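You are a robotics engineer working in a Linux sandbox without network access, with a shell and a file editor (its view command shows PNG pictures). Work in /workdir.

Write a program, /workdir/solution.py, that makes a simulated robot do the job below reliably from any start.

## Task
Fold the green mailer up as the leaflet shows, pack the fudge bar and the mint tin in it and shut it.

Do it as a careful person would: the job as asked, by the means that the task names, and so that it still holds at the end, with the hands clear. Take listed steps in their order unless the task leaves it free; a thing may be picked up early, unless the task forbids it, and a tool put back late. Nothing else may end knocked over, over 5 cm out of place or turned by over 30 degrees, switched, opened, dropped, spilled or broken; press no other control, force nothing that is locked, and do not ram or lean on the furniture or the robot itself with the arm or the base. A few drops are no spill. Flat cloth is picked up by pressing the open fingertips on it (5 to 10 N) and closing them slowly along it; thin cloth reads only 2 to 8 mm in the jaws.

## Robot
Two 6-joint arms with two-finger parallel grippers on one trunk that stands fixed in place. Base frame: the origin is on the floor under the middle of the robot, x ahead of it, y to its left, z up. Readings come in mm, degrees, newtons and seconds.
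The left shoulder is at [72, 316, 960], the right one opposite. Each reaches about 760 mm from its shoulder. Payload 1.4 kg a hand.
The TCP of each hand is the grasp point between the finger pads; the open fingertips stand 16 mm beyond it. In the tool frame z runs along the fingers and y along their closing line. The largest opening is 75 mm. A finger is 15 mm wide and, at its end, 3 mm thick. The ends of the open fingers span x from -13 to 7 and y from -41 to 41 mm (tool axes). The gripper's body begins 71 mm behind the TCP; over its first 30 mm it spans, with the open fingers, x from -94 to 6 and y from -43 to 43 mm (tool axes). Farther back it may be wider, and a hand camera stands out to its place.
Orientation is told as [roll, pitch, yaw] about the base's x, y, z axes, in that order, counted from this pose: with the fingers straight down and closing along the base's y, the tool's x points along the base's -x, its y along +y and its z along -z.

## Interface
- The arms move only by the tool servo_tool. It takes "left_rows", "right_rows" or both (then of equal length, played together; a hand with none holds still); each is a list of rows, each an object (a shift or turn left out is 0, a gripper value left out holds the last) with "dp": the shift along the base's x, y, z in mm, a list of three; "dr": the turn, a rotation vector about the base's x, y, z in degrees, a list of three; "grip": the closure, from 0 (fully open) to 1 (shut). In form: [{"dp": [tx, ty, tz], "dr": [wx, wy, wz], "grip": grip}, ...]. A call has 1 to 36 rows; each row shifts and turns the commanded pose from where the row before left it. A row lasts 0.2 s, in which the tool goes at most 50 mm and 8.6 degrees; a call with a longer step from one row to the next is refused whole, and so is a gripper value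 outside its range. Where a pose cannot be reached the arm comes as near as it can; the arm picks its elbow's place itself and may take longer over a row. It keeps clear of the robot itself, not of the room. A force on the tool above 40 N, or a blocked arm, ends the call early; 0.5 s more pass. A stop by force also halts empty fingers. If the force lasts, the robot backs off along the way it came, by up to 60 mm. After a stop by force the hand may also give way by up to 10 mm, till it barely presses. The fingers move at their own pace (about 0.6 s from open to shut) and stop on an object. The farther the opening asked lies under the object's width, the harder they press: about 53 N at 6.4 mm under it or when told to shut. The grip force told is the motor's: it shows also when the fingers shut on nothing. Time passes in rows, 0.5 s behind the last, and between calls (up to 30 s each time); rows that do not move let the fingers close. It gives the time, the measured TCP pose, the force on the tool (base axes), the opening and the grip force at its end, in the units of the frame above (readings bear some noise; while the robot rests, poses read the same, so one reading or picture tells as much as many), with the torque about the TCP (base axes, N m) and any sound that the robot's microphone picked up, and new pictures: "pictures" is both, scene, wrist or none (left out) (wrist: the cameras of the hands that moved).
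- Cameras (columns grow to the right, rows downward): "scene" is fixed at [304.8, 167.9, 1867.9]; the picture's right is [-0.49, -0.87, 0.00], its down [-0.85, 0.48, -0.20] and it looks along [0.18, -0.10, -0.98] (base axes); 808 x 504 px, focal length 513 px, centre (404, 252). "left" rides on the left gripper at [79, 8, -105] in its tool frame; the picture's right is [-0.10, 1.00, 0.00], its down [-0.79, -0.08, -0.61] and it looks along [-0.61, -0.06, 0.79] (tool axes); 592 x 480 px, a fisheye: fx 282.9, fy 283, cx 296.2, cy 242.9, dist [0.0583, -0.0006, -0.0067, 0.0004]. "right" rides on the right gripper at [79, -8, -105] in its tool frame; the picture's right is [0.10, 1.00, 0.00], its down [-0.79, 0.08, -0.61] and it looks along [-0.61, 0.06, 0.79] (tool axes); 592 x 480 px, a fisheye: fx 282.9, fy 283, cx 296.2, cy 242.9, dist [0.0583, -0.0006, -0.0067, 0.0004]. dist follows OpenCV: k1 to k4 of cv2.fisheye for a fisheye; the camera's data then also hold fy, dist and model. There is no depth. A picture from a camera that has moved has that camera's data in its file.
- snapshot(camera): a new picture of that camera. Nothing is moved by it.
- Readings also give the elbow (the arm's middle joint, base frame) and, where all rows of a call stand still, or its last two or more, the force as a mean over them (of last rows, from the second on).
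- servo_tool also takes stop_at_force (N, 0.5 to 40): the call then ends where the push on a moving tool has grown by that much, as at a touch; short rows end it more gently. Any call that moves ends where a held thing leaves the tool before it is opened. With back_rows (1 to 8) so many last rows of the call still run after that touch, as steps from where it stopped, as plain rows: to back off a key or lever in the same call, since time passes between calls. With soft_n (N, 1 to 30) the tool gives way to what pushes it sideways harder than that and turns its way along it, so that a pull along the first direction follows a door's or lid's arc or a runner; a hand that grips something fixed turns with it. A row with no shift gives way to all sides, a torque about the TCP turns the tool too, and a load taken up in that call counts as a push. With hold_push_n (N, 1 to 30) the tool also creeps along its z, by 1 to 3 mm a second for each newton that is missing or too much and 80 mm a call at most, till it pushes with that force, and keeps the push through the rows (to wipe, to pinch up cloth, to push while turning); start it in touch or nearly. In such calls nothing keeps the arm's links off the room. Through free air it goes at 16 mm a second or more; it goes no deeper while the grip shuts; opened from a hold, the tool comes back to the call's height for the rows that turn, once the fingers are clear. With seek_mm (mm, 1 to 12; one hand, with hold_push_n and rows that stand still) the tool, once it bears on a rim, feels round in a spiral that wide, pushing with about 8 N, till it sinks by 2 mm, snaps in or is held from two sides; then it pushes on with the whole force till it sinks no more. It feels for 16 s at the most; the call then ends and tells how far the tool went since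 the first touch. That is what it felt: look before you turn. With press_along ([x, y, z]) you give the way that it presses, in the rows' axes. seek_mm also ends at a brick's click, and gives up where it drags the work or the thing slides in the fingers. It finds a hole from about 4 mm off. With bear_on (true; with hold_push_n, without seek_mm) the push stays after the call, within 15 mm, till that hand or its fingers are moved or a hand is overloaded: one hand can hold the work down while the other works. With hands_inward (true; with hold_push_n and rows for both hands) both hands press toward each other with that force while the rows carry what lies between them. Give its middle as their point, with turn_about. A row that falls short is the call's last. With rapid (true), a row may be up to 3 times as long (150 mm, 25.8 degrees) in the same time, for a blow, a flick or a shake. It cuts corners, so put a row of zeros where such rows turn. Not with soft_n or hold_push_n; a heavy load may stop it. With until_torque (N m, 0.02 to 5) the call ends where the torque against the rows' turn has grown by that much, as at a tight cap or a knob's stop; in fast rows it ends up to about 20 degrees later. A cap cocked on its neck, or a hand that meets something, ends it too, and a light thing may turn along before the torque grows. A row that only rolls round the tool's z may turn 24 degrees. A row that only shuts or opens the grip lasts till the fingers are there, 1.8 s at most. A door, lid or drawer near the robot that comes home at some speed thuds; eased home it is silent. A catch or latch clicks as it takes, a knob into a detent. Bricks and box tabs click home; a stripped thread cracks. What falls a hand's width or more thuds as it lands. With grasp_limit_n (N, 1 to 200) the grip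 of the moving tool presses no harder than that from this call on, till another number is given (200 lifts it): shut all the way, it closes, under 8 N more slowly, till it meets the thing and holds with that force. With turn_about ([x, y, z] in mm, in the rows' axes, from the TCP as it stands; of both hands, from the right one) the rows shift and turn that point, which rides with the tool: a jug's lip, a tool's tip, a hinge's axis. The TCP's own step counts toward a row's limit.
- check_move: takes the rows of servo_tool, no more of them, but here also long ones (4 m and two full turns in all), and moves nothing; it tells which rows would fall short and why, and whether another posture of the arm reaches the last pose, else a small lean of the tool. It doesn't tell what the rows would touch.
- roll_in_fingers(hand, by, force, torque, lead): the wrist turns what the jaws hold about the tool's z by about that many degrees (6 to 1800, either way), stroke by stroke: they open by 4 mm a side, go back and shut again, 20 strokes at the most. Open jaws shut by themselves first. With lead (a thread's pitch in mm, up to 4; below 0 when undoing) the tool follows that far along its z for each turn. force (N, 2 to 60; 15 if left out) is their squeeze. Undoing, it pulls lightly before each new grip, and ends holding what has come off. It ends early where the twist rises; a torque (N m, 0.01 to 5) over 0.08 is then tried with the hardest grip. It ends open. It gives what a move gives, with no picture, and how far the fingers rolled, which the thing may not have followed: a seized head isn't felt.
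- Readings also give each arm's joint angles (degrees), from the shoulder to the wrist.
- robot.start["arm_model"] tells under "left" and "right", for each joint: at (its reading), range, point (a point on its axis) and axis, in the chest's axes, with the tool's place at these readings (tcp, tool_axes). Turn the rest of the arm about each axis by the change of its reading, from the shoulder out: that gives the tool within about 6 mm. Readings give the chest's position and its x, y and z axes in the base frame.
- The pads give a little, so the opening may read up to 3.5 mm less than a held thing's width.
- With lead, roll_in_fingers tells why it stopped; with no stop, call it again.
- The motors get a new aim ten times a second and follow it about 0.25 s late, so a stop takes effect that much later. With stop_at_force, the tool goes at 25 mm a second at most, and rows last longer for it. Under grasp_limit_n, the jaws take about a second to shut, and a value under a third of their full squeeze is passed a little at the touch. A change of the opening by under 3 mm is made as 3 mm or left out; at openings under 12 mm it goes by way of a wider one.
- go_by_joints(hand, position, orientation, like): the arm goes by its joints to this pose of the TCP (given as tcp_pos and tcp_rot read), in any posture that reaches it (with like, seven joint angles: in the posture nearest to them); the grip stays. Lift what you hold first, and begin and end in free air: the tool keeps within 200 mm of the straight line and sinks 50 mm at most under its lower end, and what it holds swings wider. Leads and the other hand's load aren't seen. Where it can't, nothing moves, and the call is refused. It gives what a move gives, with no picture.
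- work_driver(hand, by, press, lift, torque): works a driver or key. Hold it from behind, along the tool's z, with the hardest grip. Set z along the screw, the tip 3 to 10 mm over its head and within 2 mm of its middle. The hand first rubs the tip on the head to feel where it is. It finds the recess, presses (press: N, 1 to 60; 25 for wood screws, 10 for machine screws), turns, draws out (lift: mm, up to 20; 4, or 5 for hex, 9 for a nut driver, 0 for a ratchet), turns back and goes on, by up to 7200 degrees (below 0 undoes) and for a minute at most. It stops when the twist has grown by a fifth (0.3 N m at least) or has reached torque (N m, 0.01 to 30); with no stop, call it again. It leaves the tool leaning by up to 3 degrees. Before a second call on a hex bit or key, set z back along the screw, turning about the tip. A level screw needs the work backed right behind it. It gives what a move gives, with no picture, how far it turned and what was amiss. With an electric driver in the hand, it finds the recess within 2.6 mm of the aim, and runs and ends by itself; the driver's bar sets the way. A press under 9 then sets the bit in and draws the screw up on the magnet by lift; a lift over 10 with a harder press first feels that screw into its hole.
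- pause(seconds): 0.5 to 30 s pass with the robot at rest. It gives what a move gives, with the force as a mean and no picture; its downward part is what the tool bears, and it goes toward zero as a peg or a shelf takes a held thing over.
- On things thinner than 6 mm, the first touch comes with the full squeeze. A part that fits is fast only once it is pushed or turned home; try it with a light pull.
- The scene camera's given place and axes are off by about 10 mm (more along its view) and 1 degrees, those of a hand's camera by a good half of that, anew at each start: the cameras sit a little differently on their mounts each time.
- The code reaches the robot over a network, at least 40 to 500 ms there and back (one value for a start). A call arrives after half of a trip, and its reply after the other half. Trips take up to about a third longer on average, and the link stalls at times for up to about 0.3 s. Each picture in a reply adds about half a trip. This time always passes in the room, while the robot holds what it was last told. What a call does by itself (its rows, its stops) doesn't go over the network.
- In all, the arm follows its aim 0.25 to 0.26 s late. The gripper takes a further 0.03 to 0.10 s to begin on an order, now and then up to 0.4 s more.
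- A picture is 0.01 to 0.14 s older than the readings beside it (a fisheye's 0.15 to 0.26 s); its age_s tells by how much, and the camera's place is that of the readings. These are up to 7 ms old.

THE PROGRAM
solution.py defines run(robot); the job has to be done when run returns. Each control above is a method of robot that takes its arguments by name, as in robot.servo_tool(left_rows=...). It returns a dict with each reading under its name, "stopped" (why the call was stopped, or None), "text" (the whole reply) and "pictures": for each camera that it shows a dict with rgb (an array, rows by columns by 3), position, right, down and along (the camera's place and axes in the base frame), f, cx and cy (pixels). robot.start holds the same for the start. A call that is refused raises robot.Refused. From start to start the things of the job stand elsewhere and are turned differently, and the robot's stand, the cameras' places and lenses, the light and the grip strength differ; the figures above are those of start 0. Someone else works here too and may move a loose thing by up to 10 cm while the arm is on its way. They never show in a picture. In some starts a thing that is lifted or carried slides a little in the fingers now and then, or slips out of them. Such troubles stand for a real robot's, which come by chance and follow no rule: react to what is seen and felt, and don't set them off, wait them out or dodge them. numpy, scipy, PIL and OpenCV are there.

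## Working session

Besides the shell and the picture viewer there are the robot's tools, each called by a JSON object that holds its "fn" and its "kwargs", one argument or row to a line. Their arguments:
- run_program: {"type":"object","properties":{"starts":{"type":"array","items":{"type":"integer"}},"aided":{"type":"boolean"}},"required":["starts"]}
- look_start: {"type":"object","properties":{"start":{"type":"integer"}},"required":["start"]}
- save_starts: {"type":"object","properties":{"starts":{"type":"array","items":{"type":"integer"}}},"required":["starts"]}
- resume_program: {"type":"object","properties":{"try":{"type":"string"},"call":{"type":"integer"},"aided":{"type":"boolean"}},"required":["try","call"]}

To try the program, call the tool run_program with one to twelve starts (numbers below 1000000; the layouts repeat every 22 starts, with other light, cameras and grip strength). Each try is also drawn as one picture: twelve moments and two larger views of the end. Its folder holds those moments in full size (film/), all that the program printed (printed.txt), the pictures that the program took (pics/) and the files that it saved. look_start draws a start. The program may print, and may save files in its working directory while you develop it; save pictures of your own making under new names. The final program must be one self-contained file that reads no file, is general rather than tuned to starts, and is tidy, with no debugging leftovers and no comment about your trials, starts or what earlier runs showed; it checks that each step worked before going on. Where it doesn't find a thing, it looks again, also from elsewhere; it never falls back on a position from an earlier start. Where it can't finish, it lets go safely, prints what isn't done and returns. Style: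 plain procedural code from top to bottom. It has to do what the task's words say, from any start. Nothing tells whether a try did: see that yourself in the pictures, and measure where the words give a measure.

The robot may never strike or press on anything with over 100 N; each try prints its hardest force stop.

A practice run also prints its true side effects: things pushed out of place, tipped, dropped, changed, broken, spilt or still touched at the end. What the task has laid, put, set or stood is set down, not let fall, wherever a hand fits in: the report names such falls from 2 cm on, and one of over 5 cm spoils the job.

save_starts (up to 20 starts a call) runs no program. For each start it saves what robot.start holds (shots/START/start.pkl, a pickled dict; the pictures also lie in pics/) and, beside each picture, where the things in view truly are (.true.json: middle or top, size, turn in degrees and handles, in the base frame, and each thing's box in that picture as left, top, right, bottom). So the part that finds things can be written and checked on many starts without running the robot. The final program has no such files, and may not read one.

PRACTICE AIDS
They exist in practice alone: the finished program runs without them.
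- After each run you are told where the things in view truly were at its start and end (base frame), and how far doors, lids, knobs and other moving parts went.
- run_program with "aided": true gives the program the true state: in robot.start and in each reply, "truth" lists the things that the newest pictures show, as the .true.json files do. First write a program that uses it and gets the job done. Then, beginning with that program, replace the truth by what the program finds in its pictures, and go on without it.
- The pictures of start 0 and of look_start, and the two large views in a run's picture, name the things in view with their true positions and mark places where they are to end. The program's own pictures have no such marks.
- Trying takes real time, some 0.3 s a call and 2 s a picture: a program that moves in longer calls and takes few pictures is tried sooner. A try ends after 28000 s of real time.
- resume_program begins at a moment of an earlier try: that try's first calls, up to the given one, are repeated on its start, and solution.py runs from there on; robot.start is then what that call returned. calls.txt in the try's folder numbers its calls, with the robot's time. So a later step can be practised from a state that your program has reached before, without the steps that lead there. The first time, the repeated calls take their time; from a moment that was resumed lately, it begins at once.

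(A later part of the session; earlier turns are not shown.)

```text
Stopped: rolling the right wall in didn't work. Not done: rolling the right wall in, rolling the left wall in, packing the fudge bar, packing the mint tin, folding the right wing, folding the left wing, folding the tuck, shutting the lid

start 16: the program ran to its end; ended at 873 s after 451 calls; force stops 0; side effects: none; picture: runs/063_start16/film.png
truly, at the start (base frame, mm): green mailer middle [505.0, -84.0, 741.0], turned 6.0 degrees; fudge bar middle [380.0, 235.0, 749.0], turned -153.0 degrees; green mailer inside top [505.0, -80.0, 743.0], turned 6.0 degrees; mint tin middle [563.0, -403.0, 749.0], turned -148.0 degrees; green mailer left front ear middle [400.0, -182.0, 741.0], turned to -0.0 degrees (shut 90.0, open 0.0); green mailer left wall top middle [346.0, -101.0, 741.0], turned to -0.0 degrees (shut 90.0, open 0.0); green mailer left inner wall middle [312.0, -105.0, 741.0], turned to -0.0 degrees (shut 90.0, open 0.0); green mailer left lid wing middle [382.0, 79.0, 741.0], turned to 0.0 degrees (shut 90.0, open 0.0); green mailer left outer wall middle [381.0, -97.0, 741.0], turned to -0.0 degrees (shut 90.0, open 0.0); green mailer left back ear middle [382.0, -10.0, 741.0], turned to 0.0 degrees (shut 90.0, open 0.0); green mailer front wall middle [515.0, -171.0, 741.0], turned to 0.0 degrees (shut 90.0, open 0.0); green mailer lid middle [487.0, 90.0, 741.0], turned to -0.0 degrees (shut 90.0, open 0.0); green mailer back wall middle [496.0, 4.0, 741.0], turned to -0.0 degrees (shut 90.0, open 0.0); green mailer tuck flap middle [478.0, 172.0, 741.0], turned to -0.0 degrees (shut 90.0, open 0.0); green mailer right front ear middle [629.0, -158.0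, 741.0], turned to -0.0 degrees (shut 90.0, open 0.0); green mailer right outer wall middle [630.0, -70.0, 741.0], turned to -0.0 degrees (shut 90.0, open 0.0)
truly, at the end (base frame, mm): green mailer middle [397.0, -10.0, 741.0], turned -94.0 degrees; fudge bar middle [399.0, 26.0, 752.0], turned 175.0 degrees; green mailer inside top [401.0, -11.0, 743.0], turned -94.0 degrees; mint tin middle [394.0, -43.0, 752.0], turned 176.0 degrees; green mailer right wall top middle [391.0, -100.0, 805.0], turned to 89.3 degrees (shut 90.0, open 0.0); green mailer right lid wing middle [423.0, -91.0, 859.0], turned to 99.6 degrees (shut 90.0, open 0.0); green mailer right outer wall middle [390.0, -104.0, 773.0], turned to 89.6 degrees (shut 90.0, open 0.0); green mailer right inner wall middle [391.0, -97.0, 774.0], turned to 90.0 degrees (shut 90.0, open 0.0); green mailer left wall top middle [403.0, 80.0, 805.0], turned to 88.2 degrees (shut 90.0, open 0.0); green mailer left lid wing middle [433.0, 65.0, 859.0], turned to 100.6 degrees (shut 90.0, open 0.0); green mailer left outer wall middle [403.0, 83.0, 773.0], turned to 89.6 degrees (shut 90.0, open 0.0); green mailer left inner wall middle [403.0, 76.0, 774.0], turned to 91.2 degrees (shut 90.0, open 0.0); green mailer tuck flap middle [448.0, -14.0, 942.0], turned to 1.2 degrees (shut 90.0, open 0.0); green mailer lid middle [451.0, -14.0, 859.0], turned to 1.3 degrees (shut 90.0, open 0.0); green mailer front wall middle [340.0, -7.0, 773.0], turned to 89.7 degrees (shut 90.0, open 0.0); green mailer back wall middle [453.0, -14.0, 773.0], turned to 90.5 degrees (shut 90.0, open 0.0)
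truly, parts that move: green mailer left front ear turns from 90 (shut) to 0 (open) degrees: -0 at the start, -6 to 154.3 on the way, 89.5 at the end; green mailer left wall top turns from 90 (shut) to 0 (open) degrees: -0 at the start, -0.1 to 88.8 on the way, 88.2 at the end; green mailer left inner wall turns from 90 (shut) to 0 (open) degrees: -0 at the start, -0 to 111.2 on the way, 91.2 at the end; green mailer left lid wing turns from 90 (shut) to 0 (open) degrees: 0 at the start, 0 to 172 on the way, 100.6 at the end; green mailer left outer wall turns from 90 (shut) to 0 (open) degrees: -0 at the start, -0 to 90.2 on the way, 89.6 at the end; green mailer left back ear turns from 90 (shut) to 0 (open) degrees: 0 at the start, -25.2 to 150.3 on the way, 89.5 at the end; green mailer front wall turns from 90 (shut) to 0 (open) degrees: 0 at the start, 0 to 137.8 on the way, 89.7 at the end; green mailer lid turns from 90 (shut) to 0 (open) degrees: -0 at the start, -2 to 10.7 on the way, 1.3 at the end
While rolling the left wall in: a move was cut short: out of reach.
While rolling the left wall in: a move was cut short: out of reach.
While folding the tuck: the right hand can't reach its path.
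While folding the tuck: the right hand can't reach its path.
While folding the tuck: the right hand can't reach its path.
Stopped: folding the tuck didn't work. Not done: folding the tuck, shutting the lid

start 17: the program ran to its end; ended at 551 s after 303 calls; force stops 1, the hardest at 66 N; side effects: none; picture: runs/063_start17/film.png
truly, at the start (base frame, mm): green mailer middle [447.0, 124.0, 741.0], turned -66.0 degrees; fudge bar middle [381.0, 483.0, 749.0], turned 41.0 degrees; green mailer inside top [451.0, 126.0, 743.0], turned -66.0 degrees; mint tin middle [389.0, -149.0, 749.0], turned 63.0 degrees; green mailer front wall middle [367.0, 89.0, 741.0], turned to 0.0 degrees (shut 90.0, open 0.0); green mailer right front ear middle [415.0, -16.0, 741.0], turned to -0.0 degrees (shut 90.0, open 0.0); green mailer left front ear middle [322.0, 194.0, 741.0], turned to -0.0 degrees (shut 90.0, open 0.0); green mailer right outer wall middle [498.0, 10.0, 741.0], turned to -0.0 degrees (shut 90.0, open 0.0); green mailer right wall top middle [512.0, -22.0, 741.0], turned to 0.0 degrees (shut 90.0, open 0.0); green mailer right inner wall middle [526.0, -53.0, 741.0], turned to 0.0 degrees (shut 90.0, open 0.0); green mailer left inner wall middle [369.0, 302.0, 741.0], turned to 0.0 degrees (shut 90.0, open 0.0); green mailer left outer wall middle [397.0, 239.0, 741.0], turned to -0.0 degrees (shut 90.0, open 0.0); green mailer left wall top middle [383.0, 271.0, 741.0], turned to 0.0 degrees (shut 90.0, open 0.0); green mailer right back ear middle [573.0, 54.0, 741.0], turned to 0.0 degrees (shut 90.0, open 0.0); green mailer back wall middle [528.0, 160.0, 741.0], turned to -0.0 degrees (shut 90.0, open 0.0); green mailer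 left back ear middle [480.0, 265.0, 741.0], turned to 0.0 degrees (shut 90.0, open 0.0)
truly, at the end (base frame, mm): green mailer middle [378.0, -15.0, 741.0], turned -94.0 degrees; fudge bar middle [381.0, 483.0, 749.0], turned 41.0 degrees; green mailer inside top [382.0, -15.0, 743.0], turned -94.0 degrees; mint tin middle [358.0, -430.0, 749.0], turned 0.0 degrees; green mailer right lid wing middle [430.0, -124.0, 860.0], turned to 1.2 degrees (shut 90.0, open 0.0); green mailer left inner wall middle [390.0, 179.0, 742.0], turned to 0.0 degrees (shut 90.0, open 0.0); green mailer right wall top middle [372.0, -105.0, 805.0], turned to 82.7 degrees (shut 90.0, open 0.0); green mailer right outer wall middle [372.0, -108.0, 773.0], turned to 89.6 degrees (shut 90.0, open 0.0); green mailer left wall top middle [388.0, 145.0, 742.0], turned to -0.0 degrees (shut 90.0, open 0.0); green mailer right inner wall middle [372.0, -101.0, 774.0], turned to 96.6 degrees (shut 90.0, open 0.0); green mailer left lid wing middle [444.0, 86.0, 860.0], turned to 0.1 degrees (shut 90.0, open 0.0); green mailer right back ear middle [404.0, -107.0, 772.0], turned to 89.5 degrees (shut 90.0, open 0.0); green mailer left outer wall middle [386.0, 110.0, 742.0], turned to 0.0 degrees (shut 90.0, open 0.0); green mailer left front ear middle [351.0, 74.0, 772.0], turned to 97.1 degrees (shut 90.0, open 0.0); chocolate mousse middle [350.0, -600.0, 769.0], turned -90.0 degrees; green mailer left back ear middle [416.0, 73.0, 772.0], turned to 90.2 degrees (shut 90.0, open 0.0)
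truly, parts that move: green mailer front wall turns from 90 (shut) to 0 (open) degrees: 0 at the start, -0.4 to 138.2 on the way, 88.7 at the end; green mailer right front ear turns from 90 (shut) to 0 (open) degrees: -0 at the start, -6.8 to 158.5 on the way, 89.5 at the end; green mailer left front ear turns from 90 (shut) to 0 (open) degrees: -0 at the start, -6.8 to 169.1 on the way, 97.1 at the end; green mailer right outer wall turns from 90 (shut) to 0 (open) degrees: -0 at the start, -0 to 89.9 on the way, 89.6 at the end; green mailer right wall top turns from 90 (shut) to 0 (open) degrees: 0 at the start, 0 to 83.3 on the way, 82.7 at the end; green mailer right inner wall turns from 90 (shut) to 0 (open) degrees: 0 at the start, 0 to 108.5 on the way, 96.6 at the end; green mailer left inner wall turns from 90 (shut) to 0 (open) degrees: 0 at the start, 0 to 0 on the way, 0 at the end; green mailer left outer wall turns from 90 (shut) to 0 (open) degrees: -0 at the start, -0 to 0.7 on the way, 0 at the end
While rolling the right wall in: a move was cut short: out of reach.
While rolling the right wall in: a move was cut short: out of reach.
While rolling the right wall in: a move was cut short: out of reach.
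Stopped: rolling the right wall in didn't work. Not done: rolling the right wall in, rolling the left wall in, packing the fudge bar, packing the mint tin, folding the right wing, folding the left wing, folding the tuck, shutting the lid
```

```bash
cd /workdir
for s in 0 11 15 17; do echo "== $s"; grep -B7 -m1 "PRINT While rolling" runs/063_start$s/log.txt | cut -c1-290; done
```

```text
== 0
226 seat_tabs:1358 r @86,16,17 e-4,-8,9 F3,-9,14 w9.1/16 box423,2,-89 rt=80 
227 press_home:1334 r @85,17,11 e-5,-7,3 F1,-7,16 w9.1/16 B=87  heard: click, click
228 press_home:1334 r @85,17,10 e-5,-7,2 F1,-7,22 w9.1/16 
229 press_home:1334 r @85,16,9 e-5,-8,1 F1,-7,26 w9.1/16 ri=99 
230 press_home:1334 r @85,13,4 e-5,-11,-4 F-0,-5,29 w9.0/16 rt=82 
231 press_home:1337 r @86,19,12 e-4,-5,4 F-2,-6,12 w9.1/16 
232 seat_tabs:1360 r @85,19,14 e0,0,0 F-0,0,0 w16.1/0 box423,2,-89/z1,t0 ri=97  right hand out of reach, approached as far as the arm can: row 1 (row 1: the arm can't take that pose from thi
PRINT While rolling the right wall in: a move was cut short: out of reach.
== 11
240 pinch_wall:1347 r @90,8,21 e0,-4,1 F-1,-0,-0 w14.1/0 box400,5,-89/z1,t0 ri=107 
241 pinch_wall:1348 r @90,9,22 e1,-3,2 F0,-1,0 w9.2/8 box400,5,-89 ri=111 
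242 seat_tabs:1358 r @91,15,12 e1,-9,4 F3,-7,10 w9.4/9 box401,6,-88 ri=102 rt=78 
243 press_home:1334 r @90,13,11 e-0,-11,3 F1,-6,18 w9.2/9 ri=100 rt=80 B=88  heard: click, click
244 press_home:1334 r @90,13,10 e-0,-11,2 F1,-6,26 w9.2/9 ri=96 rt=84 
245 press_home:1337 r @90,15,12 e0,-9,4 F3,-9,14 w9.2/8 
246 seat_tabs:1360 r @89,15,13 e0,0,0 F0,0,-0 w16.2/0 box401,6,-88/z1,t0  right hand out of reach, approached as far as the arm can: row 1 (row 1: the arm can't take that pose from thi
PRINT While rolling the right wall in: a move was cut short: out of reach.
== 15
238 press_home:1334 r @83,21,18 e-7,-3,10 F1,-11,21 w9.1/18 rt=80 ri=100  heard: click, click
239 press_home:1334 r @83,21,15 e-7,-3,7 F2,-9,24 w9.2/18 
240 press_home:1334 r @82,22,11 e-8,-2,3 F2,-9,25 w9.2/18 
241 press_home:1334 r @83,20,5 e-7,-4,-3 F2,-8,25 w9.2/18 
242 press_home:1334 r @83,18,2 e-7,-6,-6 F1,-7,28 w9.0/17 
243 press_home:1337 r @84,26,12 e-6,2,4 F1,-6,12 w9.1/17 
244 seat_tabs:1360 r @83,27,15 e0,0,0 F-0,0,1 w16.0/0 box407,-3,-87/z1,t0 ri=99  right hand out of reach, approached as far as the arm can: row 1 (row 1: the arm can't take that pose from thi
PRINT While rolling the right wall in: a move was cut short: out of reach.
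== 17
229 pinch_wall:1348 r @85,8,20 e-5,-4,0 F-2,-0,-0 w9.2/11 box398,-4,-89/z1,t0 
230 seat_tabs:1358 r @85,18,12 e-5,-6,4 F0,-5,8 w9.2/8 box403,-3,-87 rt=76 ri=105 
231 press_home:1334 r @84,17,9 e-6,-7,1 F2,-7,16 w9.2/8 rt=80 ri=100  heard: click, click
232 press_home:1334 r @84,17,8 e-6,-7,0 F-1,-7,21 w9.2/9 
233 press_home:1334 r @84,16,7 e-6,-8,-1 F-2,-6,28 w9.2/8 
234 press_home:1337 r @85,19,11 e-5,-5,3 F1,-6,11 w9.2/9 
235 seat_tabs:1360 r @83,20,13 e0,0,0 F-1,0,1 w16.2/0 box403,-3,-87/z1,t0 ri=98  right hand out of reach, approached as far as the arm can: row 1 (row 1: the arm can't take that pose from thi
PRINT While rolling the right wall in: a move was cut short: out of reach.
```

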